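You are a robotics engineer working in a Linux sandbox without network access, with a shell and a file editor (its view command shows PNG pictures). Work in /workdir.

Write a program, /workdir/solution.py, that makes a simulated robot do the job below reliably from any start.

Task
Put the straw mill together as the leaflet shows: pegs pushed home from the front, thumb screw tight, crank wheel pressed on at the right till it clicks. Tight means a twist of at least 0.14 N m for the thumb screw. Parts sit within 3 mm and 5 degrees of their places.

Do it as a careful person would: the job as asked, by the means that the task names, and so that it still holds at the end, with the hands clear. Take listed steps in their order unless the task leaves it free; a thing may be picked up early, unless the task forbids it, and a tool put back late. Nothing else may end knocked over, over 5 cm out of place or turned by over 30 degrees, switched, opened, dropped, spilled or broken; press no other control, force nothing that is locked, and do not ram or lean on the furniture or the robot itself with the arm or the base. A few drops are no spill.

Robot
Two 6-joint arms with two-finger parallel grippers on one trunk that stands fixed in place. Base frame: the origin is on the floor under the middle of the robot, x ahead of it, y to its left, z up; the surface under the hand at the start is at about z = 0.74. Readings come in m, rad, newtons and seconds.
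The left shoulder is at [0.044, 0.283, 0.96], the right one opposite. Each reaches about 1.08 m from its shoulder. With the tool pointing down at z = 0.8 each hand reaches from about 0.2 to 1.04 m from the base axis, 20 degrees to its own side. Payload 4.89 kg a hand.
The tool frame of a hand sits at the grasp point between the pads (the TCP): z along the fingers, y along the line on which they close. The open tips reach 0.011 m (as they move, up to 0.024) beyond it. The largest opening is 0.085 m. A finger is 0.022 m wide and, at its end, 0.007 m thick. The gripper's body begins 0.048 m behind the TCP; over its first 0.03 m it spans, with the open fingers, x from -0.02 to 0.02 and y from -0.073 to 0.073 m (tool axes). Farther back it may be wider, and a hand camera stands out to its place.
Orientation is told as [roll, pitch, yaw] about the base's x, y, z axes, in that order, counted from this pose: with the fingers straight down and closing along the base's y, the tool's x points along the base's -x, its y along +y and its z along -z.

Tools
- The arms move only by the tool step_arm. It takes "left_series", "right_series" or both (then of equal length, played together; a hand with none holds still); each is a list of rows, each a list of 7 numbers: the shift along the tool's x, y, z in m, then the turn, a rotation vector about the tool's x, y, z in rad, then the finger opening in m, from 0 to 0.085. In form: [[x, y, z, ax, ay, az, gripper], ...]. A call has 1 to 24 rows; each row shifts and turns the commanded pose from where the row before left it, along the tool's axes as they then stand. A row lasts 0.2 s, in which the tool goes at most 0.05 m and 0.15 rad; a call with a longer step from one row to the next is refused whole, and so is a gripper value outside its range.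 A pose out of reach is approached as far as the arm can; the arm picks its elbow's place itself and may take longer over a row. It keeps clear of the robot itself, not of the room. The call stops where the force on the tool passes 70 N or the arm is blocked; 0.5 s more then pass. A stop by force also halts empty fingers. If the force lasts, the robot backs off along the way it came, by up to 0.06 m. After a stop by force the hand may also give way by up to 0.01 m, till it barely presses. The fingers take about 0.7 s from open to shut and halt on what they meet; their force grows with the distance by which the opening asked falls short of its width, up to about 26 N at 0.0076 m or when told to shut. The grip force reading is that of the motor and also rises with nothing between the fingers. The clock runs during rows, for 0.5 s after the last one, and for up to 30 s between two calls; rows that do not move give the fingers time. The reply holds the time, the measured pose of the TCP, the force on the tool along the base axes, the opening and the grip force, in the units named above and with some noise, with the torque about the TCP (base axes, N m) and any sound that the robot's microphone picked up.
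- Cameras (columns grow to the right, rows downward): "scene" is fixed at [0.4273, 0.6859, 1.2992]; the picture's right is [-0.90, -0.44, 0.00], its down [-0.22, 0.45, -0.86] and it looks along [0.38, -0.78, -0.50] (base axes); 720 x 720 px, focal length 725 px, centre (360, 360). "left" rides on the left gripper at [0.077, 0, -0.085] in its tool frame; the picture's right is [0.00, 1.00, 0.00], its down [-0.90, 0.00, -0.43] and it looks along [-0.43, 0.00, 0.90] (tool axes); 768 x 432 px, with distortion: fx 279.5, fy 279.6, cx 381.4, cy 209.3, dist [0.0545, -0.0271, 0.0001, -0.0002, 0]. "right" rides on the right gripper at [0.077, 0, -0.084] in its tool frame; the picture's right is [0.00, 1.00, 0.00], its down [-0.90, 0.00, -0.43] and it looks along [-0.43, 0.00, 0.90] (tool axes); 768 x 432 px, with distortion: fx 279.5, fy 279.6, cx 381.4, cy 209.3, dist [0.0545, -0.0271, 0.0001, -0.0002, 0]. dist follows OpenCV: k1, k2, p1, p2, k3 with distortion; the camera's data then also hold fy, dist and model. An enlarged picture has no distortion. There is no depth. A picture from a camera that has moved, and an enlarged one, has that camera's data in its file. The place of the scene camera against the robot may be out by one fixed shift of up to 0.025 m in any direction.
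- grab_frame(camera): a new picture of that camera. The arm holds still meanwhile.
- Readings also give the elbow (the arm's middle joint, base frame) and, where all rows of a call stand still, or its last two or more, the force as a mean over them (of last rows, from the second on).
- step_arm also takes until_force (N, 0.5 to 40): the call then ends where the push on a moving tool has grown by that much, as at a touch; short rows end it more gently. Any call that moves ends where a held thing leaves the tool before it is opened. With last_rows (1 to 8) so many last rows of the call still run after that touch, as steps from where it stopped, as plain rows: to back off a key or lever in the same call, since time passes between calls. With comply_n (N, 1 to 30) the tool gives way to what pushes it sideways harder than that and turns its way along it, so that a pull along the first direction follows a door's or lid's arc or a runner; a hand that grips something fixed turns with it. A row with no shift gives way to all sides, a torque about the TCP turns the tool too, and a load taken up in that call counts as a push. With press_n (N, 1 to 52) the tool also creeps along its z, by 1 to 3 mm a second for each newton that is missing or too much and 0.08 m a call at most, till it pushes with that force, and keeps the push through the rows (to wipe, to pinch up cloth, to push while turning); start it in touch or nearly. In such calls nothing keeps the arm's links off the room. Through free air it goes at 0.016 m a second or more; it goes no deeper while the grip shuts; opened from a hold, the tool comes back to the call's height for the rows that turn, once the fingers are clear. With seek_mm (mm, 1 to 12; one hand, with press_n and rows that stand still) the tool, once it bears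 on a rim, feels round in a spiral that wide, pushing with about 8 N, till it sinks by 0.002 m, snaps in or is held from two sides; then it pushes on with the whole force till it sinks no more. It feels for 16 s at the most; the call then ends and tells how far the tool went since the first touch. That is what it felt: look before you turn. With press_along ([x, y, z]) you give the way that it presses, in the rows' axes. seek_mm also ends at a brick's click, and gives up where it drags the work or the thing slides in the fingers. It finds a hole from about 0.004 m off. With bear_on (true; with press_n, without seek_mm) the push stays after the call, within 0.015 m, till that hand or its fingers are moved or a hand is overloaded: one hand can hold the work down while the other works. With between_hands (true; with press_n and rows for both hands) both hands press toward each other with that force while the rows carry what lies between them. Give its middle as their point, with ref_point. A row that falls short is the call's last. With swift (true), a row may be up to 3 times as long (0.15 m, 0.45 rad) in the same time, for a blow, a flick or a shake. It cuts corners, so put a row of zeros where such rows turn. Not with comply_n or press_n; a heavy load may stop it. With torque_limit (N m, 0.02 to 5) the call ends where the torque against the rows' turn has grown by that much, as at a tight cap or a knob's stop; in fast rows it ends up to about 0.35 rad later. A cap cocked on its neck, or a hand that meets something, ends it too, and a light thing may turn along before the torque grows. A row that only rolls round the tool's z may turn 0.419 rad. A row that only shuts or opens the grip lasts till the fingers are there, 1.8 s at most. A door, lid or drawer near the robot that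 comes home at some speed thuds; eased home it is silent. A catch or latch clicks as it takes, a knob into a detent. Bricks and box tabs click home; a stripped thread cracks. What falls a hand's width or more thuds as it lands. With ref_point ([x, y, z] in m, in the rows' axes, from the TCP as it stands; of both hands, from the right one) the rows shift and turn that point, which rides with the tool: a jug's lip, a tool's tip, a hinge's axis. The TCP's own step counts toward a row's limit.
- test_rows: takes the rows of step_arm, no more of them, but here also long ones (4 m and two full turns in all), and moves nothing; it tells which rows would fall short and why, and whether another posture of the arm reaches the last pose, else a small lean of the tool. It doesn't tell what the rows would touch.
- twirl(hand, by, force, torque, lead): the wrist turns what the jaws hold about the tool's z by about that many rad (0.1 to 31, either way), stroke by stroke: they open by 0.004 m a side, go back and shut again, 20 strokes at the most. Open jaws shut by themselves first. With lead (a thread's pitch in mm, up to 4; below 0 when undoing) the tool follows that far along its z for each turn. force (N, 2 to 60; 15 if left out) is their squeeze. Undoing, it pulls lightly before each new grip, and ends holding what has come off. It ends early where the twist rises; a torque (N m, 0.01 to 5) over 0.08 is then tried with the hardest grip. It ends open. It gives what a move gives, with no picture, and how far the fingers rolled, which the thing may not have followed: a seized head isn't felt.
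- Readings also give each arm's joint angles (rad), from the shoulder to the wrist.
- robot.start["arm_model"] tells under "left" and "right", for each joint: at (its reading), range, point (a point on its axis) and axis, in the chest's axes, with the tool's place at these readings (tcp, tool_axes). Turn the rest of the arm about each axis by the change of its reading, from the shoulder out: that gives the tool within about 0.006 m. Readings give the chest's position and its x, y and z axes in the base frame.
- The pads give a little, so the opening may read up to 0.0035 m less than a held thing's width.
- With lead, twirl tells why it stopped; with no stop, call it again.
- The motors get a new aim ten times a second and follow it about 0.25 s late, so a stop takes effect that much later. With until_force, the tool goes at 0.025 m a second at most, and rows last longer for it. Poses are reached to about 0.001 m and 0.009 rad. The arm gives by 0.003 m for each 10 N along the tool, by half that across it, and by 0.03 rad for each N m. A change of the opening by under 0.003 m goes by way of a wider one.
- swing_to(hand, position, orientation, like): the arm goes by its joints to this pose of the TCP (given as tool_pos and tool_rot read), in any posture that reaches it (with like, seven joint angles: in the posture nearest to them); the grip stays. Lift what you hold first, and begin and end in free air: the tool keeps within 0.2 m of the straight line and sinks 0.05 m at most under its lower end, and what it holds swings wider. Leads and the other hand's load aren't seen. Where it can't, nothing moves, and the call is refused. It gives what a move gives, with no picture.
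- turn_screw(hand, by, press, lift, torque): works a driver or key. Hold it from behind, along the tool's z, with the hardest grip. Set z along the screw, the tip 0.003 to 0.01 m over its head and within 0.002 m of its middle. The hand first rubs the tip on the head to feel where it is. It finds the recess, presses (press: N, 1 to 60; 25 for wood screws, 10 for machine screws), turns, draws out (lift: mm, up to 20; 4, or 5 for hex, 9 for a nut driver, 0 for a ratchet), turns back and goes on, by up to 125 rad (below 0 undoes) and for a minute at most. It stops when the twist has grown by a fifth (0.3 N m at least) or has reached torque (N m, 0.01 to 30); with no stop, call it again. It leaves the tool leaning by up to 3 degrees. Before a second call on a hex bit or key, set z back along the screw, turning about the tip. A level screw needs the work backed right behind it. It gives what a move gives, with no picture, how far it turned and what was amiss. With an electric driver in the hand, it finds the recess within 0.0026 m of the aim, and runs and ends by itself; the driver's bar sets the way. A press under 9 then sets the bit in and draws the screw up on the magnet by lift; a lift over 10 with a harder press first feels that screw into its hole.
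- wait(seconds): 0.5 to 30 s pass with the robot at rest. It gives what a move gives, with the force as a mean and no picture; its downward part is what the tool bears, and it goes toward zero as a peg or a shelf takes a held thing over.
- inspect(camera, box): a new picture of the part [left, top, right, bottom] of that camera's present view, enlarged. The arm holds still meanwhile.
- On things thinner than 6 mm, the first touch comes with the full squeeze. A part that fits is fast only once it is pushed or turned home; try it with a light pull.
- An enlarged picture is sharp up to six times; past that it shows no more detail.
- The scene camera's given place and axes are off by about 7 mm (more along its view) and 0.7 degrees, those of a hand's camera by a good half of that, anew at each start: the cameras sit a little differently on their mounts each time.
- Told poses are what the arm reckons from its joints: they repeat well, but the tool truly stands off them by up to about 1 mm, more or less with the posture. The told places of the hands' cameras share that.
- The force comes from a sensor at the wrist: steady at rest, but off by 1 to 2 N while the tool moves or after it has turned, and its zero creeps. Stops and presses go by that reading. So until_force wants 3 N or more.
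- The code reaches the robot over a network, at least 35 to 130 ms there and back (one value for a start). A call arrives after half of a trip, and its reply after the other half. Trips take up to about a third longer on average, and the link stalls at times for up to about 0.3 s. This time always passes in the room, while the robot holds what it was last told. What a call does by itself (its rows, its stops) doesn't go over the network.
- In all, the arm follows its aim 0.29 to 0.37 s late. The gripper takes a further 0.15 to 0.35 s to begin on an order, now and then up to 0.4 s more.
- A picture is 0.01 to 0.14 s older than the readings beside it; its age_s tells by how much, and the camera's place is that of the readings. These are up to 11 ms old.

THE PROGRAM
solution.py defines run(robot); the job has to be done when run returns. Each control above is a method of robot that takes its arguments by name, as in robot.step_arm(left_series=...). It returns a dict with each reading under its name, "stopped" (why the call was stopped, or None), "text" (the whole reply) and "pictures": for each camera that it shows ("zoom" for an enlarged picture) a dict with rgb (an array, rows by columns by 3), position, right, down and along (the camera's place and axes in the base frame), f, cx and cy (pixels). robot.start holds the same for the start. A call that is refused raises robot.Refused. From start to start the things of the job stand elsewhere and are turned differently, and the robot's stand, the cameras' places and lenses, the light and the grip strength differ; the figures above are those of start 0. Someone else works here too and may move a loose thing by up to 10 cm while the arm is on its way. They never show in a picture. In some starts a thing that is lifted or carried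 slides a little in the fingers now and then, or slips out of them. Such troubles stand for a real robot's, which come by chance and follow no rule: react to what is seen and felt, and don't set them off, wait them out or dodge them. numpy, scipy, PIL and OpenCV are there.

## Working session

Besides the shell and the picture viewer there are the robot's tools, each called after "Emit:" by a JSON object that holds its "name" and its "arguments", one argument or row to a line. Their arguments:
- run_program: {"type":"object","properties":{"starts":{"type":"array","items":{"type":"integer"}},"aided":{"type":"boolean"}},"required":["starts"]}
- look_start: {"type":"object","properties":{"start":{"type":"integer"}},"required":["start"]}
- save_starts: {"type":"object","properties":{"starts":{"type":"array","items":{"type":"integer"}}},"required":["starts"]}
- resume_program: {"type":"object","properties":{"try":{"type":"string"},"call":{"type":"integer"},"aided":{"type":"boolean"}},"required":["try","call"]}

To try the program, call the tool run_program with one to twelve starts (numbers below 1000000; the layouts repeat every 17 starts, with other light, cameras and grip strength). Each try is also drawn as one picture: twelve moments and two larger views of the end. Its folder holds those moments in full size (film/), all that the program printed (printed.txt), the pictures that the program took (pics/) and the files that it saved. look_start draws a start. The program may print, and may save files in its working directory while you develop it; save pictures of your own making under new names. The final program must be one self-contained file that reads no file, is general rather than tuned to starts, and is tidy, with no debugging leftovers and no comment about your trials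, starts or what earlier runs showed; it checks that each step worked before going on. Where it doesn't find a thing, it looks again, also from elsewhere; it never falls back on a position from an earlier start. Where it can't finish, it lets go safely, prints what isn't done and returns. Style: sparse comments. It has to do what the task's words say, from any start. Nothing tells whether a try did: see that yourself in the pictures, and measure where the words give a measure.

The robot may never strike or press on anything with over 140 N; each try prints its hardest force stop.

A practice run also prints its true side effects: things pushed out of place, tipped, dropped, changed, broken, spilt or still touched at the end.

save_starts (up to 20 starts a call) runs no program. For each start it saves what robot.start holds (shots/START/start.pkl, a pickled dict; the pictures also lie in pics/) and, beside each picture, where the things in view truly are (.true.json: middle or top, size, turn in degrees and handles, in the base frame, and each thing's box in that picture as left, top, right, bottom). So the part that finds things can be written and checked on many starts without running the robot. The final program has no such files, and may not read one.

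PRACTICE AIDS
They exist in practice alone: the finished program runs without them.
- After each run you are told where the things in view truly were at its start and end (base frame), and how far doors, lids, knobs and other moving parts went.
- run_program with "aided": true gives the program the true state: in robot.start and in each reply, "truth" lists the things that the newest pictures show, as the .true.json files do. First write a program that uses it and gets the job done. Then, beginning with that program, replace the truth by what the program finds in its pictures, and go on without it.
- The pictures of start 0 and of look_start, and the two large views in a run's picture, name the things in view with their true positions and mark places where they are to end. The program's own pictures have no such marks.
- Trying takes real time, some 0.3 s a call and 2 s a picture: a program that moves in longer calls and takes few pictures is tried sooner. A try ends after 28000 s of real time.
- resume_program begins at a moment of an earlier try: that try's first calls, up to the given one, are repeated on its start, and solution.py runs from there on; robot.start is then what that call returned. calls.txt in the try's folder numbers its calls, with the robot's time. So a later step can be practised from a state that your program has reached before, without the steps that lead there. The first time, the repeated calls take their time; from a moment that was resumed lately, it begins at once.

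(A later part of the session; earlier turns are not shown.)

```bash
cd /workdir; cat src/b_models.py src/j_fitting.py src/y_dev.py src/probe5.py src/probe9.py
```

```text
# ---------------------------------------------------------------- the kit, in mm
# The mill's axes: x to its right, y to its back, z up from the table.

def mirrored(xs, ys, zs, colour, fillet=0.0):
    def both(s):
        return {tuple(sorted(s)), tuple(sorted(-v for v in s))}
    return [Box(a, b, zs, colour, fillet) for a in sorted(both(xs)) for b in sorted(both(ys))]


def chamfered(axis, span, radius, colour, cut, ends=(0, 1)):
    inner = span[0] + cut * (0 in ends), span[1] - cut * (1 in ends)
    cones = [Round(axis, (span[0], inner[0] + 1e-3), (radius - cut, radius), colour, rims=(0,)),
             Round(axis, (inner[1] - 1e-3, span[1]), (radius, radius - cut), colour, rims=(1,))]
    return [Round(axis, inner, radius, colour)] + [cones[k] for k in ends]


def roller(colour, right_end):
    return Shape(chamfered(X, (-45, 45), 20, colour, 1.5) + chamfered(X, (-64, -45), 6, 'steel', 1.0, (0,))
                 + chamfered(X, (45, right_end), 6, 'steel', 1.0, (1,)))


SHAPES = {
    'mill': Shape(
        mirrored((-85, 85), (-90, 90), (0, 14), 'wood', 1.5)
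        + mirrored((46, 64), (10.7, 28), (14, 152.3), 'red', 0.8)
        + mirrored((46, 64), (6.6, 10.7), (14, 129.3), 'red', 0.8)
        + mirrored((46, 64), (-6.6, 6.6), (14, 45.3), 'red', 0.8)
        + mirrored((-22, 22), (42.1, 70.1), (14, 53.5), 'red', 1.5)
        + mirrored((-15, 15), (52.1, 60.1), (53.5, 67), 'wood', 1.5),
        [window((x, y, 138.3), 3.85 * X, 3.85 * Z) for x in (-55, 55) for y in (-28, -10.7, 10.7, 28)], pitch=3.0),
    'pale roller': roller('pale', 83),
    'dark roller': roller('dark', 64),
    'saddle': Shape(
        mirrored((-37.5, 37.5), (-5.8, 5.8), (15.5, 25.5), 'brass', 0.6)
        + mirrored((37.5, 45.2), (-11, 11), (15.5, 25.5), 'brass', 0.6)
        + mirrored((45.2, 47), (-5.8, 5.8), (15.5, 25.5), 'brass', 0.6)
        + mirrored((47, 63), (-5.8, 5.8), (0, 25.5), 'brass', 0.6)),
    'bridge': Shape(
        mirrored((-45.3, 45.3), (-16, 16), (0, 18), 'wood', 0.6)
        + mirrored((45.3, 68), (-10, 10), (0, 18), 'wood', 0.6),
        [ring((0, 0, 18), Z, 8.5), ring((0, 0, 18), Z, 4.0), window((0, 0, 0), 4.5 * X, 4.5 * Y)]
        + [window((x, y, 9), 4.0 * X, 4.0 * Z) for x in (-55, 55) for y in (-10, 10)]),
    'peg': Shape(
        [Box((-9, 9), (-24, 0), (-9, 9), 'dark', 2.0), Round(Y, (0, 56), 3.0, 'wood', rims=(0,)),
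         Round(Y, (56, 60), (3.0, 1.1), 'wood', rims=(1,))], pitch=1.5),
    'screw': Shape(
        [Round(Z, (0, 29), 3.8, 'steel', 1.2), Round(Z, (29, 32), 7, 'brass')]
        + chamfered(Z, (32, 44), 15.7, 'brass', 1.1, (1,)), pitch=1.5),
    'guide': Shape(
        mirrored((-27, 27), (-30, 30), (0, 14.7), 'wood') + mirrored((21.6, 27), (-30, 30), (14.7, 21), 'dark', 0.8),
        [window((0, 0, z), 15.4 * X, 4.4 * Y) for z in (0, 14.7)]),
    'wheel': Shape(
        [Round(Z, (0, 14), 28, 'red'), Round(Z, (14, 17), 11, 'steel', 1.0, rims=(1,)),
         Round(Z, (14, 20), 4.4, 'pale', at=(20, 0, 0), rims=(0,)),
         Round(Z, (20, 26), (4.4, 6.6), 'pale', at=(20, 0, 0), rims=()),
         Round(Z, (26, 40), (6.6, 7.1), 'pale', 2.5, at=(20, 0, 0), rims=(1,))]),
    'block': Shape(mirrored((-22, 22), (-22, 22), (0, 24), 'wood'), [window((0, 0, 24), 4.7 * X, 4.7 * Y)]),
    'cradle': Shape(mirrored((-40, 40), (-40, 40), (-25, -20), 'wood')
                    + mirrored((-40, 40), (13, 20), (-20, -15), 'wood')),
    'leaflet': Shape([Box((-210, 210), (41 * k, 41 * k + 41), (0, 2), 'white') for k in range(8)], pitch=8.0),
}


def resting(kind, *turns):
    """The part on the table in each of the given attitudes."""
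    return [pose(-apply(T, SHAPES[kind].corners)[:, 2].min() * Z) @ T for T in turns]


# How each thing can lie, the usual way first.
STANCES = {
    'pale roller': resting('pale roller', np.eye(4)),
    'dark roller': resting('dark roller', np.eye(4)),
    'saddle': resting('saddle', *turned(X, (0, 72, 180))),
    'bridge': resting('bridge', *turned(X, (0, 90, 180))),
    'peg': resting('peg', np.eye(4)),
    'screw': resting('screw', *turned(X, (0, 69, 180, 90))),
    'guide': resting('guide', *turned(X, (0, 90, 180)), *turned(Y, [90])),
    'wheel': resting('wheel', *turned(Y, (0, 90, 149))),
    'block': resting('block', np.eye(4)),
}
RESTS = {kind: stances[kind == 'screw'] for kind, stances in STANCES.items()}
SPINS = {'pale roller': X, 'dark roller': X, 'screw': Z, 'wheel': Z}


def upright(kind, T):
    return T @ turn(X * -np.arctan2(T[2, 1], T[2, 2])) if 'roller' in kind else T


def spun(kind, T, like):
    """The pose of a round part, turned about its own axis to go with the other pose."""
    axis = SPINS.get(kind, 0 * Z)
    return T @ turn(axis * (rotvec(inv(T) @ like) @ axis))


def headings(kind, stance):
    """Turns about the vertical that make the thing look different, close enough for a search."""
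    shape = SHAPES[kind]
    same = [np.abs(shape.distance(apply(inv(stance) @ h @ stance, shape.skin))).max() < MM
            for h in turned(Z, (10, 90, 180, 360))]
    return turned(Z, range(0, (10, 90, 180, 360)[same.index(True)], 10 if shape.radius > 0.043 else 15))


class Step:
    """A step of the leaflet: where a part sits, in which attitudes, and how it goes in."""

    def __init__(self, name, kind, seat, attitudes, way, depth, standoff=(0, 0, 20), shorts=(0,)):
        self.name, self.kind, self.way, self.depth, self.shorts = name, kind, way, depth * MM, shorts
        self.goals = [pose(np.array(seat) * MM) @ A for A in attitudes]
        self.entry = -way * (self.depth + 5 * MM)
        self.standoff = self.entry + np.array(standoff) * MM

    def nearest_goal(self, T):
        return spun(self.kind, min(self.goals, key=lambda G: offset(G, T)[1]), T)

    def errors(self, T):
        """How far a part at this pose stands out of its seat and to the side, how it tilts, and its whole turn."""
        goal = self.nearest_goal(T)
        shift, angle = (goal - T)[:3, 3], rotvec(T @ inv(goal))
        return shift @ self.way, norm(np.cross(shift, self.way)), norm(np.cross(angle, self.way)), norm(angle)

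    def begun(self, T):
        out, aside, tilt, _ = self.errors(T)
        return -0.012 < out < self.depth - 2 * MM and aside < 4 * MM and tilt < 0.25

    def seated(self, T, proud, square):
        out, aside, tilt, angle = self.errors(T)
        return -0.012 < out < proud and aside < 2.6 * MM and (angle if square else tilt) < np.radians(4)


EITHER_WAY = turned(Z, (0, 180))
ROLLED = turned(X, range(-54, 55, 6))
STEPS = [
    Step('pale roller', 'pale roller', (0, 0, 51.3), ROLLED, -Z, 121, shorts=(0, 4)),
    Step('dark roller', 'dark roller', (0, 0, 91.3), [a @ b for a in EITHER_WAY for b in ROLLED], -Z, 81),
    Step('saddle', 'saddle', (0, 0, 97.3), EITHER_WAY, -Z, 55),
    Step('bridge', 'bridge', (0, 0, 129.3), EITHER_WAY, -Z, 23),
    Step('left peg', 'peg', (-55, -28, 138.3), turned(Y, range(0, 360, 90)), Y, 60, (0, -20, 15)),
    Step('right peg', 'peg', (55, -28, 138.3), turned(Y, range(0, 360, 90)), Y, 60, (0, -20, 15)),
    Step('thumb screw', 'screw', (0, 0, 132), turned(Z, range(0, 360, 30)), -Z, 15.3),
    Step('back guide', 'guide', (0, 56.1, 53.8), EITHER_WAY, -Z, 13.2, (0, 0, 8), (0, 4, 7, 9.5)),
    Step('front guide', 'guide', (0, -56.1, 53.8), EITHER_WAY, -Z, 13.2, (0, -25, 15)),
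    Step('crank wheel', 'wheel', (69, 0, 51.3), [A @ turn(Y * np.pi / 2) for A in turned(X, range(0, 360, 15))], -X, 14,
         (1, 0, 20)),
]


# ---------------------------------------------------------------- setting parts in

class Fitting:
    """A hand at work on the seat of one part."""

    def __init__(self, bench, hand, step, place):
        self.bench, self.hand, self.step, self.place = bench, hand, step, place
        self.mill = bench.mill.T
        self.goal = pose(step.way * place.short) @ inv(self.mill) @ place.T
        self.way = self.mill[:3, :3] @ step.way
        self.mouth = apply(self.mill, self.goal[:3, 3] + Z * step.entry)

    def tool(self, shift):
        return self.mill @ pose(shift) @ self.goal @ self.hand.grip

    def outside(self, distance):
        return self.tool(-distance * self.step.way)

    @property
    def to_go(self):
        return (self.outside(0) - self.hand.T)[:3, 3] @ self.way

    def look(self):
        self.mill = self.bench.sight(self.hand, self.mouth)
        if not self.place.admits(self.hand, self.bench.obstacles(self.hand)):
            raise Setback(f'the {self.step.name} has shifted too far in the fingers')

    def bring(self):
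        self.bench.travel(self.hand, self.tool(self.step.standoff))
        self.look()
        if not self.hand.line(self.tool(self.step.entry), 5 * MM, until_force=12):
            raise Setback(f'something is in the way of the {self.step.name}')

    def take_hold(self, part, leg):
        """Grips a part that is already some way in."""
        hand = self.hand
        hand.grip = leg.grip
        hand.set_opening(leg.width + self.place.margin)
        self.bench.travel(hand, self.tool(self.step.standoff))
        hand.line(self.tool(self.step.entry), 0.006)
        views = self.bench.glance(hand, part)
        self.bench.examine(views, part)
        self.mill = self.bench.rig.eye(hand) @ inv(views[0].T) @ self.bench.mill.T
        out = self.step.errors(inv(self.bench.mill.T) @ part.T)[0]
        if not hand.line(self.outside(out), 4 * MM, until_force=6):
            raise Setback(f'the fingers met something on the way to the {self.step.name}')
        self.bench.seize(part, leg)
        hand.grip = inv(self.mill @ pose(-out * self.step.way) @ self.goal) @ hand.T

    def outs(self):
        """How far each corner of the held part stands out of its seat."""
        corners = self.hand.load.shape.corners
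        return (apply(self.mill @ self.goal, corners) - apply(self.hand.T @ inv(self.hand.grip), corners)) @ self.way

    def enter(self, attempt):
        """Goes over the rim in a small spiral, so that an edge that catches comes free."""
        u, v, way = np.roll(self.step.way, 1), np.roll(self.step.way, 2), self.step.way
        if self.outs().min() < self.step.depth:
            self.hand.shift((self.outs().min() - self.step.depth - 3 * MM) * self.way, 5 * MM)
            self.hand.line(self.tool(self.step.entry), 5 * MM)
            self.look()
        self.hand.line(self.outside(self.step.depth + 1.5 * MM), 2 * MM)
        note('  aim', (self.outside(self.step.depth) - self.hand.T)[:3, 3] @ self.mill[:3, :3] * 1000)  #dbg
        self.hand.resync(0.3)
        k, first, widest = np.linspace(0, 1, 24), 0.2 * attempt, 1.2 + 0.15 * attempt
        radii, angles = np.interp(k, (0.15, 0.6, 0.85, 1), (first, widest, widest, 0)) * MM, 19 * k + 2.4 * attempt
        outs = self.step.depth - np.interp(k, (0, 0.15, 1), (-0.5, 1.5, 4)) * MM
        shifts = [r * (np.cos(a) * u + np.sin(a) * v) - out * way for r, a, out in zip(radii, angles, outs)]
        return self.hand.play([self.tool(shift) for shift in shifts], until_force=14)

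    def is_home(self, attempt):
        if self.step.kind == 'wheel':
            return self.bench.rig.clicked
        return self.to_go < self.place.short + min(1.5 + 0.5 * attempt, 3) * MM

    def insert(self):
        for attempt in range(6):
            self.look()
            if self.outs().max() < self.step.depth - 2 * MM or self.enter(attempt):
                note('  entered', (self.step.depth - self.to_go) * 1000, self.hand.force)  #dbg
                force = 6 + attempt * (4 if self.step.kind == 'wheel' else 2)
                end = self.place.short or min(self.to_go, 0) - 3 * MM
                self.hand.line(self.outside(end), 2.5 * MM, until_force=force)
            note('  in', (self.outside(0) - self.hand.T)[:3, 3] @ self.mill[:3, :3] * 1000, self.hand.force, bool(self.bench.rig.state['stopped']), self.bench.rig.heard)  #dbg
            if self.is_home(attempt):
                return
            self.hand.shift(-5 * MM * self.way, 5 * MM)
        raise Setback(f'the {self.step.name} does not go in')

    def release(self):
        part, self.hand.load = self.hand.load, None
        self.bench.loose.append(part.loosen(self.bench.mill.T @ self.goal, 0, 0))
        if self.step.kind == 'screw':
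            winder = Winder(self.hand, self.bench.obstacles(self.hand, part))
            try:
                winder.tighten()
            finally:
                part.loosen(pose(-winder.sunk * Z) @ part.T, 0, 0)
                winder.let_go(0.0)
        else:
            self.hand.set_opening(self.hand.width + self.place.margin + MM)

    def withdraw(self):
        entry, standoff = self.tool(self.step.entry), self.tool(self.step.standoff)
        if within(self.hand.aim, self.outside(self.to_go), 0.015, 0.6) and self.to_go < self.step.depth + 0.01:
            self.hand.play(straight(self.hand.aim, entry, 0.01) + straight(entry, standoff, 0.01))


class Winder:
    """Turns the thumb screw down about its own axis, in strokes as long as the arm allows."""
    PITCH, TIGHT, PRESS = 1.25 * MM, 0.14, 1.2 * MM

    def __init__(self, hand, obstacles):
        self.hand, self.start, self.shut, self.open = hand, hand.aim, hand.opening, hand.width + 9 * MM
        self.axis = pose((hand.T @ inv(hand.grip))[:3, 3])
        self.angle = self.sunk = 0.0

        def free(angle):
            q, lowest = hand.ik(self.tool(angle, 0)), self.tool(angle, 8 * MM)
            return (q[2] > 0.25 and abs(q[5]) < 2.8 and abs(q[5] - hand.q[5] - angle * hand.mirror[1]) < 1
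                    and obstacles.gap(gripper(self.open), lowest) > 0 and obstacles.link_gap(hand, q) > 0.01)

        self.first, self.last = ([0.0, *itertools.takewhile(free, s * np.arange(0.1, 6, 0.1))][-1] for s in (-1, 1))
        note('  strokes', self.first, self.last)  #dbg

    def tool(self, angle, sunk):
        return self.axis @ pose(-sunk * Z, rot(-angle * Z)) @ inv(self.axis) @ self.start

    def swing(self, to, pitch=0.0, **options):
        angles = np.r_[np.linspace(self.angle, to, int(abs(to - self.angle) / 0.13) + 2), to]
        depths = self.sunk + (angles - self.angle) * pitch / (2 * np.pi)
        press = self.PRESS if self.hand.opening == self.shut else 0.0
        poses = [self.tool(a, d + press) for a, d in zip(angles, depths)]
        free = self.hand.play(poses, **options)
        reached = np.argmin([offset(T, self.hand.aim)[1] for T in poses])
        self.angle, self.sunk = angles[reached], depths[reached]
        return free

    def let_go(self, back_to):
        self.hand.set_opening(self.open)
        self.swing(back_to)

    def torque(self):
        return (self.hand.read('moment') + np.cross((self.hand.T - self.axis)[:3, 3], self.hand.force))[2]

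    def twist(self):
        """Turns on a little from a fresh grip. Returns the torque that falls away as the fingers then open."""
        self.let_go((self.first + self.last) / 2 - 0.12)
        self.hand.set_opening(self.shut)
        self.swing(self.angle + 0.24)
        held = self.torque()
        self.hand.set_opening(self.open)
        note('  twist', held - self.torque(), self.hand.force)  #dbg
        return held - self.torque()

    def is_tight(self):
        felt = [self.twist()]
        while len(felt) < 5 and felt[-1] > 0.4 * self.TIGHT:
            felt.append(self.twist())
            if min(felt[-2:]) > 1.25 * self.TIGHT:
                return True
        return False

    def tighten(self):
        limit = 0.1
        for _ in range(50):
            free = self.swing(self.last, self.PITCH, torque_limit=limit)
            note('  stroke', self.sunk * 1000, free, self.hand.width * 1000, self.hand.force, self.hand.read('moment') * 100)  #dbg
            if not free and self.is_tight():
                return
            if self.sunk > 0.011:
                break
            limit = limit if free else min(limit + 0.03, 0.25)
            self.let_go(self.first)
            self.hand.set_opening(self.shut)
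        raise Setback('the thumb screw does not get tight')


import pickle, time
np.set_printoptions(precision=1, suppress=True, linewidth=200)
LOG, PICS, CALLS = [], [], [0]
def note(*a):
    line = f'[{CALLS[0]}] ' + ' '.join(f'{v:.2f}' if isinstance(v, float) else '(' + ' '.join(f'{u:.2f}' if isinstance(u, float) else str(u) for u in v) + ')' if isinstance(v, tuple) else str(v) for v in a)
    with open('log.txt', 'a') as f:
        f.write(line + '\n')
_call = Rig.call
def call(self, name, **kw):
    CALLS[0] += 1
    r = _call(self, name, **kw)
    if name == 'inspect':
        PICS.append((kw['camera'], r['pictures']['zoom'], {k: v for k, v in self.state.items() if k != 'pictures'}))
    with open('replies.txt', 'a') as f:
        f.write(f'[{CALLS[0]}] {name} ' + str({k: (len(v) if 'series' in k else v) for k, v in kw.items()}) + '\n' + r['text'] + '\n\n')
    return r
Rig.call = call
def show(view, bodies, others=()):
    im = view.rgb[:, :, ::-1].clip(0, 255).astype(np.uint8).copy()
    for t in trace_all([view], bodies, others, 0.001):
        gap, bel, W = t.match(0.0004)
        for p, b in zip(view.project(W), bel):
            cv2.circle(im, tuple(int(x) for x in p * 16), 14, (255, 255, 0) if b > .3 else (255, 0, 255), -1, cv2.LINE_AA, 4)
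    cv2.imwrite(f'o{CALLS[0]:03d}{"s" if im.shape[0] > 600 else "h"}.jpg', im)
SNAPS = []
def frozen(b):
    def plain(b): return (b.kind, b.T.tolist())
    rig = b.rig
    return dict(calls=CALLS[0], mounts={k: m.x.tolist() for k, m in rig.mounts.items()}, fixtures=[plain(x) for x in b.fixtures], loose=[plain(x) for x in b.loose],
                 mounted=[plain(x) for x in b.mounted.values()], steps=[STEPS.index(x) for x in b.mounted], clutter=b.clutter.astype(np.float32), scenery=b.scenery.astype(np.float32), spots=b.spots.astype(np.float32), arm_model=rig.state['arm_model'],
                 hands=[(h.opening, h.load and plain(h.load), None if h.grip is None else h.grip.tolist(), h.camera.tolist(), h.aim.tolist()) for h in rig.hands],
                 lenses={k: {**v, 'rgb': v['rgb'].shape} for k, v in rig.lenses.items()}, state={k: v for k, v in rig.state.items() if k != 'pictures'})
def snapshot(b, what, hand, arg):
    SNAPS.append((what, hand and hand.side, arg, len(PICS), {**frozen(b), 'clutter': np.zeros((0, 3)), 'scenery': np.zeros((0, 3)), 'spots': np.zeros((0, 4))}))
def checkpoint(job, **extra):
    b = job.bench
    if b.mill is None or not hasattr(b, 'spots'): return
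    pickle.dump({**frozen(b), 'extra': extra}, open(f'ck{CALLS[0]:03d}.pkl', 'wb'))
def thaw(robot, s):
    class Proxy:
        start = {**s['state'], 'pictures': {k: {**v, 'rgb': np.zeros(v['rgb'], np.uint8)} for k, v in s['lenses'].items()}}
        def __getattr__(self, k): return getattr(robot, k)
    job = Job(Proxy())
    def body(x): return Body(x[0], np.array(x[1]))
    b = job.bench
    for k, x in s['mounts'].items(): job.rig.mounts[k].x = np.array(x)
    b.fixtures, b.loose, b.mounted = ([body(x) for x in s[k]] for k in ('fixtures', 'loose', 'mounted'))
    b.mounted = dict(zip([STEPS[i] for i in s.get('steps', range(10))], b.mounted))
    b.mill, b.clutter, b.spots = b.fixtures[0], s['clutter'].astype(float), s['spots'].astype(float)
    for h, (o, load, grip, cam, aim) in zip(job.rig.hands, s['hands']):
        h.opening, h.load, h.grip, h.camera, h.aim = o, load and body(load), grip and np.array(grip), np.array(cam), np.array(aim)
    for h in job.rig.hands: h.home = resting_pose(h, job.rig.eye(None)[:3, 3], b.mill.middle)
    job.extra = s.get('extra'); b.scenery = s.get('scenery', b.scenery)
    return job
def restore(robot, blob):
    import base64, zlib
    s = pickle.loads(zlib.decompress(base64.b64decode(blob)))
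    CALLS[0] = s['calls']
    return thaw(robot, s)
def tail(rig):
    return [l[:90] for l in rig.state['text'].split('\n') if not l.startswith(('left_', 'right_', 'clock', 'chest', 'left joints', 'right joints'))]

def run(robot):
    job = restore(robot, BLOB) if BLOB else Job(robot)
    try:
        if not BLOB:
            job.bench.survey()
        elif job.extra.get('troubled'):
            job.free_hands()
            job.bench.search([s.kind for s in job.undone()])
        job.assemble()
    except Setback as e:
        note('GIVEN UP', e); print(e)
    finally:
        checkpoint(job)
        pickle.dump((robot.start, PICS, SNAPS), open('survey.pkl', 'wb'))
    job.stand_back()
    note('END', [s.name for s in job.undone()], time.process_time())

def run(robot):
    job = restore(robot, BLOB) if BLOB else Job(robot)
    rng = np.random.default_rng(int(abs(robot.start['right_tool_pos'][1]) * 1e4) + SEED)
    todo = list(rng.permutation(DROPS)[:COUNT])
    pick = Job.pick
    def dropping(self, part, leg):
        ok = pick(self, part, leg)
        step = job.undone()[0]
        if ok and step.name in todo and not isinstance(leg.target, Handover):
            todo.remove(step.name)
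            hand, b = leg.hand, job.bench
            if TILT:
                hand.shift(0.05 * Z)
                for _ in range(100):
                    T = hand.aim @ turn(unit(rng.normal(size=3) * [1, 1, 0]) * rng.uniform(0.7, 1.3))
                    if b.obstacles(hand).arm_gap(hand, T) > 0.012 and route(hand, T, b.obstacles(hand)):
                        b.move(hand, T); break
            else:
                b.park(job.rig.other(hand))
                goal = Fitting(b, hand, step, leg.target).tool(step.standoff) if leg.target.seat else pose(LIFT * Z) @ leg.target.T @ hand.grip
                rows = route(hand, goal, b.obstacles(hand))
                hand.play(rows[:int(len(rows) * rng.uniform(*SHARE)) + 1])
            hand.load, job.rig.dropped_at = None, hand.T[:3, 3]
            hand.set_opening(hand.width + 0.02)
            note('DROP', part.kind, hand.T[:3, 3] * 1000)
            raise Setback('dropped for the test')
        return ok
    Job.pick = dropping
    try:
        if not BLOB:
            job.bench.survey()
        elif job.extra.get('troubled'):
            job.free_hands()
            job.bench.search([s.kind for s in job.undone()])
        job.assemble()
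    except Setback as e:
        note('GIVEN UP', e); print(e)
    finally:
        checkpoint(job)
        pickle.dump((robot.start, PICS, SNAPS), open('survey.pkl', 'wb'))
    job.stand_back()
    note('END', [s.name for s in job.undone()], time.process_time())
```

```bash
cd /workdir; grep -v "^\[[0-9]*\]   " runs/031_start94/log.txt | cut -c1-260 | tail -40; cat runs/031_start94/printed.txt | tail -40 | cut -c1-300; ls runs/031_start94 | grep -v jpg
```

```text
[136] plan saddle left 2.04 seat 0.00 [ 0.   0.  44.8] 11.60 0.00
[145] DROP saddle [667.4 291.6 899. ]
[145] SETBACK dropped for the test
[182] found saddle 1.18 [680.1 325.2 753. ] False 179.12
[182] search 0 []
[182] plan saddle left 7.24 HANDOVER  [-16.2   0.   -3.4] 11.60 0.00
[191] SETBACK the left arm was stopped on its way: stopped in row 13 (left hand): the arm was blocked; the commanded pose is now the measured one
[215] search 0 []
[215] plan saddle right 7.24 HANDOVER  [-16.2   0.   -3.4] 11.60 0.00
[228] SETBACK the left arm was stopped on its way: stopped in row 10 (left hand): the arm was blocked; the commanded pose is now the measured one
[252] search 0 []
[252] plan saddle right 7.24 HANDOVER  [-16.2   0.   -3.4] 11.60 0.00
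[265] SETBACK the left arm was stopped on its way: stopped in row 11 (left hand): the arm was blocked; the commanded pose is now the measured one
[289] search 0 []
[289] plan saddle right 7.24 HANDOVER  [-16.2   0.   -3.4] 11.60 0.00
[302] SETBACK the left arm was stopped on its way: stopped in row 11 (left hand): the arm was blocked; the commanded pose is now the measured one
[326] search 0 []
[326] plan saddle right 7.24 HANDOVER  [-16.2   0.   -3.4] 11.60 0.00
[339] SETBACK the left arm was stopped on its way: stopped in row 11 (left hand): the arm was blocked; the commanded pose is now the measured one
[363] search 0 []
[363] plan saddle right 7.24 HANDOVER  [-16.2   0.   -3.4] 11.60 0.00
[376] SETBACK the left arm was stopped on its way: stopped in row 9 (left hand): the arm was blocked (forearm on something outside); the commanded pose is now the measured one
[400] search 0 []
[400] plan saddle right 7.24 HANDOVER  [-16.2   0.   -3.4] 11.60 0.00
[413] SETBACK the left arm was stopped on its way: stopped in row 10 (left hand): the arm was blocked (forearm on something outside); the commanded pose is now the measured one
[437] search 0 []
[437] plan saddle right 7.24 HANDOVER  [-16.2   0.   -3.4] 11.60 0.00
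[450] SETBACK the left arm was stopped on its way: stopped in row 11 (left hand): the arm was blocked; the commanded pose is now the measured one
[474] search 0 []
[474] plan saddle right 7.24 HANDOVER  [-16.2   0.   -3.4] 11.60 0.00
[483] SETBACK the fingers did not close on the saddle as they should
[519] found saddle 1.14 [302.8  71.3 750.5] True 179.36
[519] search 0 []
[519] plan saddle right 7.24 HANDOVER  [-16.2   0.   -3.4] 11.60 0.00
[533] SETBACK the left arm was stopped on its way: stopped in row 10 (left hand): the arm was blocked; the commanded pose is now the measured one
[557] search 0 []
[557] plan saddle right 7.24 HANDOVER  [-16.2   0.   -3.4] 11.60 0.00
[570] SETBACK the left arm was stopped on its way: stopped in row 11 (left hand): the arm was blocked; the commanded pose is now the measured one
[570] GIVEN UP the saddle could not be put in
[578] END ['saddle', 'bridge', 'left peg', 'right peg', 'thumb screw', 'back guide', 'front guide', 'crank wheel'] 245.77
pale roller: dropped for the test
saddle: dropped for the test
saddle: the left arm was stopped on its way: stopped in row 13 (left hand): the arm was blocked; the commanded pose is now the measured one
saddle: the left arm was stopped on its way: stopped in row 10 (left hand): the arm was blocked; the commanded pose is now the measured one
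saddle: the left arm was stopped on its way: stopped in row 11 (left hand): the arm was blocked; the commanded pose is now the measured one
saddle: the left arm was stopped on its way: stopped in row 11 (left hand): the arm was blocked; the commanded pose is now the measured one
saddle: the left arm was stopped on its way: stopped in row 11 (left hand): the arm was blocked; the commanded pose is now the measured one
saddle: the left arm was stopped on its way: stopped in row 9 (left hand): the arm was blocked (forearm on something outside); the commanded pose is now the measured one
saddle: the left arm was stopped on its way: stopped in row 10 (left hand): the arm was blocked (forearm on something outside); the commanded pose is now the measured one
saddle: the left arm was stopped on its way: stopped in row 11 (left hand): the arm was blocked; the commanded pose is now the measured one
saddle: the fingers did not close on the saddle as they should
saddle: the left arm was stopped on its way: stopped in row 10 (left hand): the arm was blocked; the commanded pose is now the measured one
saddle: the left arm was stopped on its way: stopped in row 11 (left hand): the arm was blocked; the commanded pose is now the measured one
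the saddle could not be put in
calls.txt
ck044.pkl
ck053.pkl
ck114.pkl
ck136.pkl
ck145.pkl
ck191.pkl
ck228.pkl
ck265.pkl
ck302.pkl
ck339.pkl
ck376.pkl
ck413.pkl
ck450.pkl
ck483.pkl
ck533.pkl
ck570.pkl
film
film.png
log.txt
pics
printed.txt
replies.txt
solution.py
survey.pkl
```

```bash
cd /workdir/dev; cat lib.py p6.py rep.py pic.py sum.sh
```

```text
import glob,os,json,pickle,sys
_src=''.join(open(f).read() for f in sorted(glob.glob('/workdir/src/[a-m]_*.py')))
open('/workdir/dev/_all.py','w').write(_src)
exec(compile(_src,'/workdir/dev/_all.py','exec'))
np.set_printoptions(precision=2,suppress=True,linewidth=170)
def draw(view,bodies,others=(),k=1):
    im=cv2.resize(view.rgb[:,:,::-1].clip(0,255).astype(np.uint8),None,fx=k,fy=k,interpolation=cv2.INTER_CUBIC)
    for t in trace_all([view],bodies,others,0.001):
        gap,bel,W=t.match(0.0004)
        for p,b in zip(view.project(W),bel):
            cv2.circle(im,tuple(int(x) for x in ((p+.5)*k-.5)*16),12,(255,255,0) if b>.3 else (255,0,255),-1,cv2.LINE_AA,4)
    return im
def sheet(ims,cols,name='a'):
    h=max(i.shape[0] for i in ims); w=max(i.shape[1] for i in ims)
    ims=[cv2.copyMakeBorder(i,0,h-i.shape[0],0,w-i.shape[1],cv2.BORDER_CONSTANT) for i in ims]
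    while len(ims)%cols: ims.append(ims[0]*0)
    cv2.imwrite(f'/workdir/views/{name}.png',np.vstack([np.hstack(ims[i:i+cols]) for i in range(0,len(ims),cols)]))
def dims(views,body,slacks,others=(),fixed=(),blur=0.0004,round_axis=None):
    """least squares offsets of each distinct face coordinate"""
    idx={id(s):6*i for i,s in enumerate(slacks)}; n0=6*len(slacks); keys={}; rows=[]
    vals=[sorted(set(np.abs(body.shape.edges[np.abs(body.shape.edges[:,3+a])<1e-6][:,a]*1000).round(2))) for a in range(3)]
    for t in trace_all(views,[body],others,0.002):
        terms,gap,w=t.equations(blur)
        g=terms[2][1][:,:3]@body.pivot[:3,:3].T@body.T[:3,:3]
        E=body.shape.edges
        for i in range(len(gap)):
            r={}
            for s,J in terms:
                if id(s) in idx:
                    for j in range(6): r[idx[id(s)]+j]=J[i,j]
            e=E[norm(E[:,:3]-t.P[i]).argmin()]
            if round_axis is None:
                if np.abs(e[3:6]).max()>0.9999:
                  for a in range(3):
                    key=('xyz'[a],round(abs(e[a])*1000,2))
                    if abs(e[3+a])<1e-6 and key not in fixed: r[n0+keys.setdefault(key,len(keys))]=g[i,a]*(np.sign(e[a]) or 1)
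            else:
                ax=round_axis; p=t.P[i]; rad=p-(p@ax)*ax
                rim=abs(unit(g[i])@ax)>0.01
                if rim:
                    key=('a',round(e[:3]@ax*1000,1),round(norm(e[:3]-(e[:3]@ax)*ax)*1000,0))
                    if key[:2] not in fixed: r[n0+keys.setdefault(key,len(keys))]=g[i]@ax
                key=('r',round(norm((e[:3]-(e[:3]@ax)*ax) if rim else rad)*1000,1),0)
                if key[:2] not in fixed: r[n0+keys.setdefault(key,len(keys))]=g[i]@unit(rad)
            rows.append((r,gap[i],w[i]))
    N=n0+len(keys); J=np.zeros((len(rows),N))
    for i,(r,_,_) in enumerate(rows):
        for k,v in r.items(): J[i,k]=v
    gap=np.array([r[1] for r in rows]); w=np.array([r[2] for r in rows])
    prior=np.r_[np.concatenate([s.sigma for s in slacks]),np.full(len(keys),0.002)]**-2.
    H=np.diag(prior)+J.T@(J*w[:,None]); x=np.linalg.solve(H,J.T@(gap*w)-prior*np.r_[np.concatenate([s.x for s in slacks]),np.zeros(len(keys))])
    sd=np.sqrt(np.diag(np.linalg.inv(H)))
    print(body.kind,'; '.join(f'{k[0]}{k[1]}{"/%d"%k[2] if len(k)>2 else ""}->{k[1]+x[n0+keys[k]]*1000:.2f}({sd[n0+keys[k]]*1000:.2f})' for k in sorted(keys) if sd[n0+keys[k]]<0.0005))
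NAMES={'long pale roller':'pale roller','short dark roller':'dark roller','brass saddle':'saddle','beech bridge':'bridge','locking peg':'peg','straw guide':'guide','thumb screw':'screw','crank wheel':'wheel','screw block':'block'}
def truth(s):
    T={}
    for c in ['scene','left','right']:
        for t in json.load(open(f'/workdir/shots/{s%17}/pics/000_{c}.true.json'))['things']: T[(t['name'],tuple(t['centre']))]=t
    out=[]
    for t in T.values():
        if t['name'] in NAMES:
            k=NAMES[t['name']]; R=rot(Z*np.radians(t['yaw']+(180 if 'roller' in k else 0)))
            out.append(Body(k,pose(np.array(t['centre'])-R@SHAPES[k].middle,R)))
    return out
def true_mill(s):
    T=pickle.load(open('/workdir/dev/mills.pkl','rb'))[s%17]
    if s%17==15: return pose([.84,-.08,.74],rot(-Z*np.pi/2))
    if s%17==9: return pose([.73,.19,.74])
    return pose([min((.84,.89),key=lambda v:abs(v-T[0,3])),min((-.03,-.08,-.13),key=lambda v:abs(v-T[1,3])),.74],rot(-Z*np.pi/2))
import time
class Fake:
    class Refused(Exception): pass
    def __init__(s,start): s.start=start
def fake_rig(s): return Rig(Fake(pickle.load(open(f'/workdir/shots/{s}/start.pkl','rb'))))
def note(*a): print(*a)
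def load_survey(folder,n=20):
    start,log=pickle.load(open(f'/workdir/runs/{folder}/survey.pkl','rb'))[:2]
    s=int(folder.split('start')[1]); rig=Rig(Fake(start)); views=[]; scene=[]
    for side,p,st in log[:n]:
        rig.state=st
        (scene if side=='scene' else views).append(View(p,rig.mounts[side],[b for h in rig.hands for b in h.bodies()]))
    b=Bench(rig); M=true_mill(s); b.mill=Body('mill',M).loosen(M,(.02,.02,.001),(0,0,.2)); b.fixtures=[b.mill]; b.calibrate(views); b.find_leaflet(views[:10])
    return s,b,views,scene
_dev=open('/workdir/src/y_dev.py').read()
exec(_dev[_dev.index('def thaw'):_dev.index('def restore')])
def snapshot(*a): pass
def checkpoint(*a,**k): pass
SHOWN=[]
def show(v,bodies,others=()): SHOWN.append(draw(v,bodies,others))
def cases(folder,what=None):
    """yields (call, what, job, hand, arg, views): rig.photo replays the recorded pictures"""
    start,pics,snaps=pickle.load(open(f'/workdir/runs/{folder}/survey.pkl','rb'))
    for j,(w,side,arg,i,s) in enumerate(snaps):
        if what and w!=what: continue
        job=thaw(Fake(None),s); rig=job.rig; views=[]
        for cam,p,st in pics[i:i+3]:
            if st['clock']>s['state']['clock']+1.5 and views and not np.allclose(st[f'{side}_tool_pos'],s['state'][f'{side}_tool_pos'],atol=4e-4): break
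            rig.state=st; views.append(View(p,rig.mounts[cam],[b for h in rig.hands for b in h.bodies()]))
        queue=list(views); rig.photo=lambda *a,queue=queue: queue.pop(0)
        yield s['calls'],w,job,side and rig.hands[side=='left'],arg,views
def drops(pattern='022_*'):
    for d in sorted(glob.glob(f'/workdir/runs/{pattern}/drops.pkl')):
        D=pickle.load(open(d,'rb'))
        if not D: continue
        pics=pickle.load(open(d.replace('drops','survey'),'rb'))[1]
        for j,(kind,held,n,m,e,s) in enumerate(D):
            job=thaw(Fake(None),s); rig=job.rig; views=[]
            job.bench.scenery=pickle.load(open(sorted(glob.glob(os.path.dirname(d)+'/ck*.pkl'))[0],'rb'))['clutter']
            for cam,p,st in pics[n:e]:
                rig.state=st; views.append(View(p,rig.mounts[cam],[b for h in rig.hands for b in h.bodies()]))
            tr={}
            for cam,p,st in pics[n:e]:
                for t in st['truth'] if isinstance(st['truth'],list) else st['truth']['things']: tr[t['name'],tuple(np.round(t['centre'],2))]=t
            known=[b.middle for b in job.bench.things() if b.kind==kind]
            tr=[t for t in tr.values() if NAMES.get(t['name'])==kind and all(norm(np.array(t['centre'])-k)>.008 for k in known)]
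            yield d.split('/')[-2][9:]+'abc'[j],kind,np.array(held),job,views[:m-n],views[m-n:-1],views[-1],tr
import re
def recorded(folder,ck):
    """the job at a checkpoint, and a function that gives the views of the calls a..b"""
    S=pickle.load(open(f'/workdir/runs/{folder}/ck{ck:03d}.pkl','rb')); job=thaw(Fake(None),S); rig=job.rig
    job.bench.scenery=pickle.load(open(sorted(glob.glob(f'/workdir/runs/{folder}/ck*.pkl'))[0],'rb'))['clutter']
    pics=pickle.load(open(f'/workdir/runs/{folder}/survey.pkl','rb'))[1]
    calls=[int(m) for m in re.findall(r'^\[(\d+)\] inspect',open(f'/workdir/runs/{folder}/replies.txt').read(),re.M)]
    def views(a,b):
        out=[]
        for n,(cam,p,st) in zip(calls,pics):
            if a<=n<=b:
                rig.state=st; out.append(View(p,rig.mounts[cam],[x for h in rig.hands for x in h.bodies()]))
        return out
    return job,views
from lib import *
import lib
S=pickle.load(open(sys.argv[1],'rb')); job=thaw(Fake(None),S); b=job.bench
st=job.undone()[0]; part=[p for p in b.loose if p.kind==st.kind][0]
level=b.at_rest(part); T=part.T if level is None else level; print(st.name,level is not None,T.round(3))
g=grips_of(part.kind); obs=Obstacles(b.things(part),b.clutter)
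for m in (14,7):
  pl=on_table(T,0,m*MM); print('leans',np.isfinite(pl.leans(g)).sum(),'of',len(g.T))
  P=Planner(job.rig.hands,part,[pl],[],obs)
  print('reach',np.isfinite(P.strain[0]).sum(1))
  for h in (0,1):
    for k in np.argsort(P.strain[0,h]+P.hold):
        if np.isfinite(P.strain[0,h,k]+P.hold[k]+P.cramp[0,0,k]): P.check(0,h,k)
  c=P.strain[0]+P.hold+P.cramp[0]
  print('free',np.isfinite(c).sum(1))
  for h in (0,1):
    for k in np.argsort(c[h])[:6]:
        if np.isfinite(c[h,k]): print(h,c[h,k],g.width[k],g.skew[k],(g.T[k][:3,3]*1000),g.T[k][:3,2],(T@g.T[k])[:3,2])
print(list(b.free_spots(part,6)))
for k in range(3):
    part,leg=job.choose(st)
    if leg.target.seat or isinstance(leg.target,Handover): break
    part.loosen(leg.target.T,0,0)
import sys,re
f,a,b,side=sys.argv[1],int(sys.argv[2]),int(sys.argv[3]),sys.argv[4]
for blk in open(f'/workdir/runs/{f}/replies.txt').read().split('\n\n['):
    L=blk.lstrip('[').split('\n'); n=int(L[0].split(']')[0])
    if a<=n<=b:
        keep=[l.split(': ')[1] for l in L if re.match(side+r'_(tool_pos|ft_force|moment|width)',l)]
        rest=[l[:int(sys.argv[5]) if len(sys.argv)>5 else 70] for l in L[1:] if l and not re.match(r'(left_|right_|clock|chest|left joints|right joints)',l)]
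        print(n,re.sub(r"[{}']|'box.*|_series|step_arm ",'',L[0].split('] ')[1]),*keep,*([] if 'inspect' in L[0] else rest))
"""pic.py folder cols width call...: the program's pictures by call number"""
import sys,pickle,cv2,numpy as np,re
f,cols,w=sys.argv[1],int(sys.argv[2]),int(sys.argv[3])
pics=pickle.load(open(f'/workdir/runs/{f}/survey.pkl','rb'))[1]
calls=[int(m) for m in re.findall(r'^\[(\d+)\] inspect',open(f'/workdir/runs/{f}/replies.txt').read(),re.M)]
ims=[]
for n in map(int,sys.argv[4:]):
    i=pics[calls.index(n)][1]['rgb'][:,:,::-1]; i=cv2.resize(i,(w,int(i.shape[0]*w/i.shape[1])),interpolation=cv2.INTER_AREA); cv2.putText(i,str(n),(3,14),0,.5,(0,255,255),1); ims.append(i)
while len(ims)%cols: ims.append(ims[-1]*0)
rows=[]
for k in range(0,len(ims),cols):
    h=max(i.shape[0] for i in ims[k:k+cols]); rows.append(np.hstack([cv2.copyMakeBorder(i,0,h-i.shape[0],0,0,0) for i in ims[k:k+cols]]))
cv2.imwrite('/workdir/views/a.png',np.vstack(rows))
#!/bin/bash
for d in /workdir/runs/$1_*; do echo "== $(basename $d)"; grep -E "SETBACK|GIVEN|END|search|replan|Error" $d/log.txt | cut -c1-${3:-130} | head -${2:-12}; done
```

```bash
cd /workdir/dev; python rep.py 031_start94 183 193 left 200; python rep.py 031_start94 222 230 left 200; python rep.py 031_start94 222 230 right 200;  python rep.py 031_start94 374 377 left 200; awk '/^\[191\]/,/^\[192\]/' ../runs/031_start94/replies.txt;  awk '/^\[376\]/,/^\[377\]/' ../runs/031_start94/replies.txt
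```

```text
183 left: 3 [0.7158, 0.2634, 0.9533] [0.7, 2.6, -3.7] [-0.66, -0.01, -0.15] 0.0252
184 left: 12 [0.6534, 0.3212, 0.8277] [0.0, 1.1, 0.0] [-0.16, 0.0, -0.03] 0.0256
185 inspect camera: left, box: [181, 97, 581, 322]
186 left: 4 [0.6586, 0.3215, 0.8032] [-0.9, 1.6, -0.4] [-0.24, -0.14, -0.05] 0.0252
187 left: 9, until_force: 6 [0.6648, 0.3221, 0.769] [0.5, 0.9, 0.6] [-0.12, 0.08, -0.01] 0.0252
188 left: 3 [0.6648, 0.3221, 0.7691] [-0.1, 0.8, 0.5] [-0.08, -0.06, 0.01] 0.012
189 left: 5, until_force: 15 [0.6643, 0.3221, 0.8083] [-0.1, -0.1, -2.4] [0.0, 0.01, -0.02] 0.012
190 inspect camera: left, box: [135, 121, 627, 397]
191 left: 14 [0.4701, 0.3366, 0.8763] [2.5, -1.8, -4.1] [-0.12, 0.3, -0.39] 0.012 the left forearm leant on something, up to 28 N stops so far: 1 stopped in row 13 (left hand): the arm was blocked; the commanded pose is now the measured one
192 left: 15 [0.3622, 0.055, 0.806] [-2.3, 0.8, -3.4] [-0.19, -0.33, -0.11] 0.012 stops so far: 1
193 left: 5, until_force: 6 [0.3634, 0.0564, 0.7813] [0.2, 0.5, -2.3] [-0.11, 0.07, 0.0] 0.012 stops so far: 1
222 right: 3 [0.5002, 0.4194, 1.0793] [2.5, -3.1, 1.4] [0.57, 0.35, 0.04] 0.0276 stops so far: 1
223 right: 5, until_force: 15 [0.5002, 0.4195, 1.0793] [2.3, -2.6, 2.0] [0.49, 0.33, 0.03] 0.0276 stops so far: 1
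224 inspect camera: right, box: [128, 130, 621, 407]
225 right: 23 [0.5003, 0.4195, 1.0793] [2.7, -2.3, 1.7] [0.44, 0.38, 0.05] 0.0276 stops so far: 1
226 inspect camera: right, box: [127, 129, 622, 407]
227 left: 3 [0.5003, 0.4195, 1.0792] [2.8, -2.7, 2.0] [0.49, 0.39, 0.04] 0.0232 stops so far: 1
228 left: 16 [0.4333, 0.4073, 0.9812] [3.7, -2.6, -0.2] [0.37, 0.44, -0.32] 0.0236 the left forearm leant on something, up to 23 N stops so far: 2 stopped in row 10 (left hand): the arm was blocked; the commanded pose is now the measured one
229 left: 9 [0.5008, 0.4187, 1.0797] [1.7, -2.3, 2.0] [0.44, 0.24, 0.03] 0.0236 the left forearm leant on something, up to 10 N stops so far: 2
230 right: 12 [0.5008, 0.4189, 1.0796] [2.3, -1.8, 2.0] [0.37, 0.34, 0.02] 0.0236 stops so far: 2
222 right: 3 [0.3631, 0.0563, 0.7688] [0.5, 0.9, -0.4] [-0.01, -0.03, -0.01] 0.012 stops so far: 1
223 right: 5, until_force: 15 [0.3634, 0.0568, 0.8091] [-0.7, -0.9, -2.9] [0.11, -0.09, -0.01] 0.012 stops so far: 1
224 inspect camera: right, box: [128, 130, 621, 407]
225 right: 23 [0.3632, 0.3207, 0.8897] [2.4, -9.0, -1.2] [0.39, 0.15, 0.5] 0.012 stops so far: 1
226 inspect camera: right, box: [127, 129, 622, 407]
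227 left: 3 [0.3632, 0.3207, 0.8904] [2.8, -8.6, -0.4] [0.27, 0.21, 0.56] 0.012 stops so far: 1
228 left: 16 [0.3633, 0.3205, 0.8904] [1.4, -7.8, -1.1] [0.3, 0.11, 0.37] 0.012 the left forearm leant on something, up to 23 N stops so far: 2 stopped in row 10 (left hand): the arm was blocked; the commanded pose is now the measured one
229 left: 9 [0.3632, 0.3207, 0.8903] [1.8, -7.7, -0.4] [0.23, 0.15, 0.41] 0.012 the left forearm leant on something, up to 10 N stops so far: 2
230 right: 12 [0.369, 0.0862, 0.8097] [0.2, -9.5, -0.1] [1.35, 0.04, 0.07] 0.012 stops so far: 2
374 inspect camera: right, box: [43, 46, 704, 418]
375 left: 3 [0.5007, 0.42, 1.0797] [2.5, -2.1, 1.3] [0.42, 0.38, 0.03] 0.0236 stops so far: 5
376 left: 15 [0.4734, 0.3944, 0.9792] [4.1, -2.9, -0.2] [0.4, 0.49, -0.39] 0.0236 the left forearm leant on something, up to 27 N stops so far: 6 stopped in row 9 (left hand): the arm was blocked (forearm on something outside); the commanded pose is now the measured one
377 left: 9 [0.5004, 0.4201, 1.0805] [2.3, -2.5, 1.5] [0.48, 0.33, 0.03] 0.0236 stops so far: 6
[191] step_arm {'left_series': 14}
clock: 458.9
left_tool_pos: [0.4701, 0.3366, 0.8763]
left_tool_rot: [-0.463, 0.752, 0.667]
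left_ft_force: [2.5, -1.8, -4.1]
left_moment: [-0.12, 0.3, -0.39]
left_width: 0.012
left_gripper_force: 41.4
left_joint angles: [-0.49, 0.225, 0.0, 2.133, 1.682, 0.991, 0.155]
left_elbow: [0.1471, 0.458, 1.3741]
right_tool_pos: [0.5004, -0.4191, 1.0802]
right_tool_rot: [-0.002, 0.002, 0.003]
right_ft_force: [0.0, 0.7, 0.7]
right_moment: [-0.11, -0.01, 0.01]
right_width: 0.0852
right_gripper_force: 0.1
right_joint angles: [-0.305, -0.161, 0.0, 1.878, 1.717, 1.573, -0.309]
right_elbow: [-0.002, -0.393, 1.38]
left joints allow a turn about the tool's z of: [3.142, -2.793]
the left forearm leant on something, up to 28 N
chest position: [-0.0001, 0.0, 0.96]
chest axes: [[1.0, 0.0, 0.0002], [0.0, 1.0, 0.0], [-0.0002, 0.0, 1.0]]
stops so far: 1
stopped in row 13 (left hand): the arm was blocked; the commanded pose is now the measured one

[192] step_arm {'left_series': 15}
[376] step_arm {'left_series': 15}
clock: 838.6
left_tool_pos: [0.4734, 0.3944, 0.9792]
left_tool_rot: [-0.256, 0.499, 0.515]
left_ft_force: [4.1, -2.9, -0.2]
left_moment: [0.4, 0.49, -0.39]
left_width: 0.0236
left_gripper_force: 0.0
left_joint angles: [-0.45, 0.047, 0.0, 1.927, 1.489, 1.283, 0.059]
left_elbow: [0.0808, 0.4221, 1.3849]
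right_tool_pos: [0.4256, 0.3206, 0.89]
right_tool_rot: [-0.006, -1.044, 1.282]
right_ft_force: [2.3, 0.0, -1.7]
right_moment: [0.0, 0.2, 0.31]
right_width: 0.012
right_gripper_force: 42.3
right_joint angles: [0.84, 0.845, 0.0, 1.658, 3.503, 1.197, -0.232]
right_elbow: [0.267, -0.1791, 1.242]
left joints allow a turn about the tool's z of: [2.967, -2.967]
the left forearm leant on something, up to 27 N
chest position: [0.0002, 0.0, 0.96]
chest axes: [[1.0, 0.0, -0.0001], [0.0, 1.0, 0.0], [0.0001, 0.0, 1.0]]
stops so far: 6
stopped in row 9 (left hand): the arm was blocked (forearm on something outside); the commanded pose is now the measured one

[377] step_arm {'left_series': 9}
```

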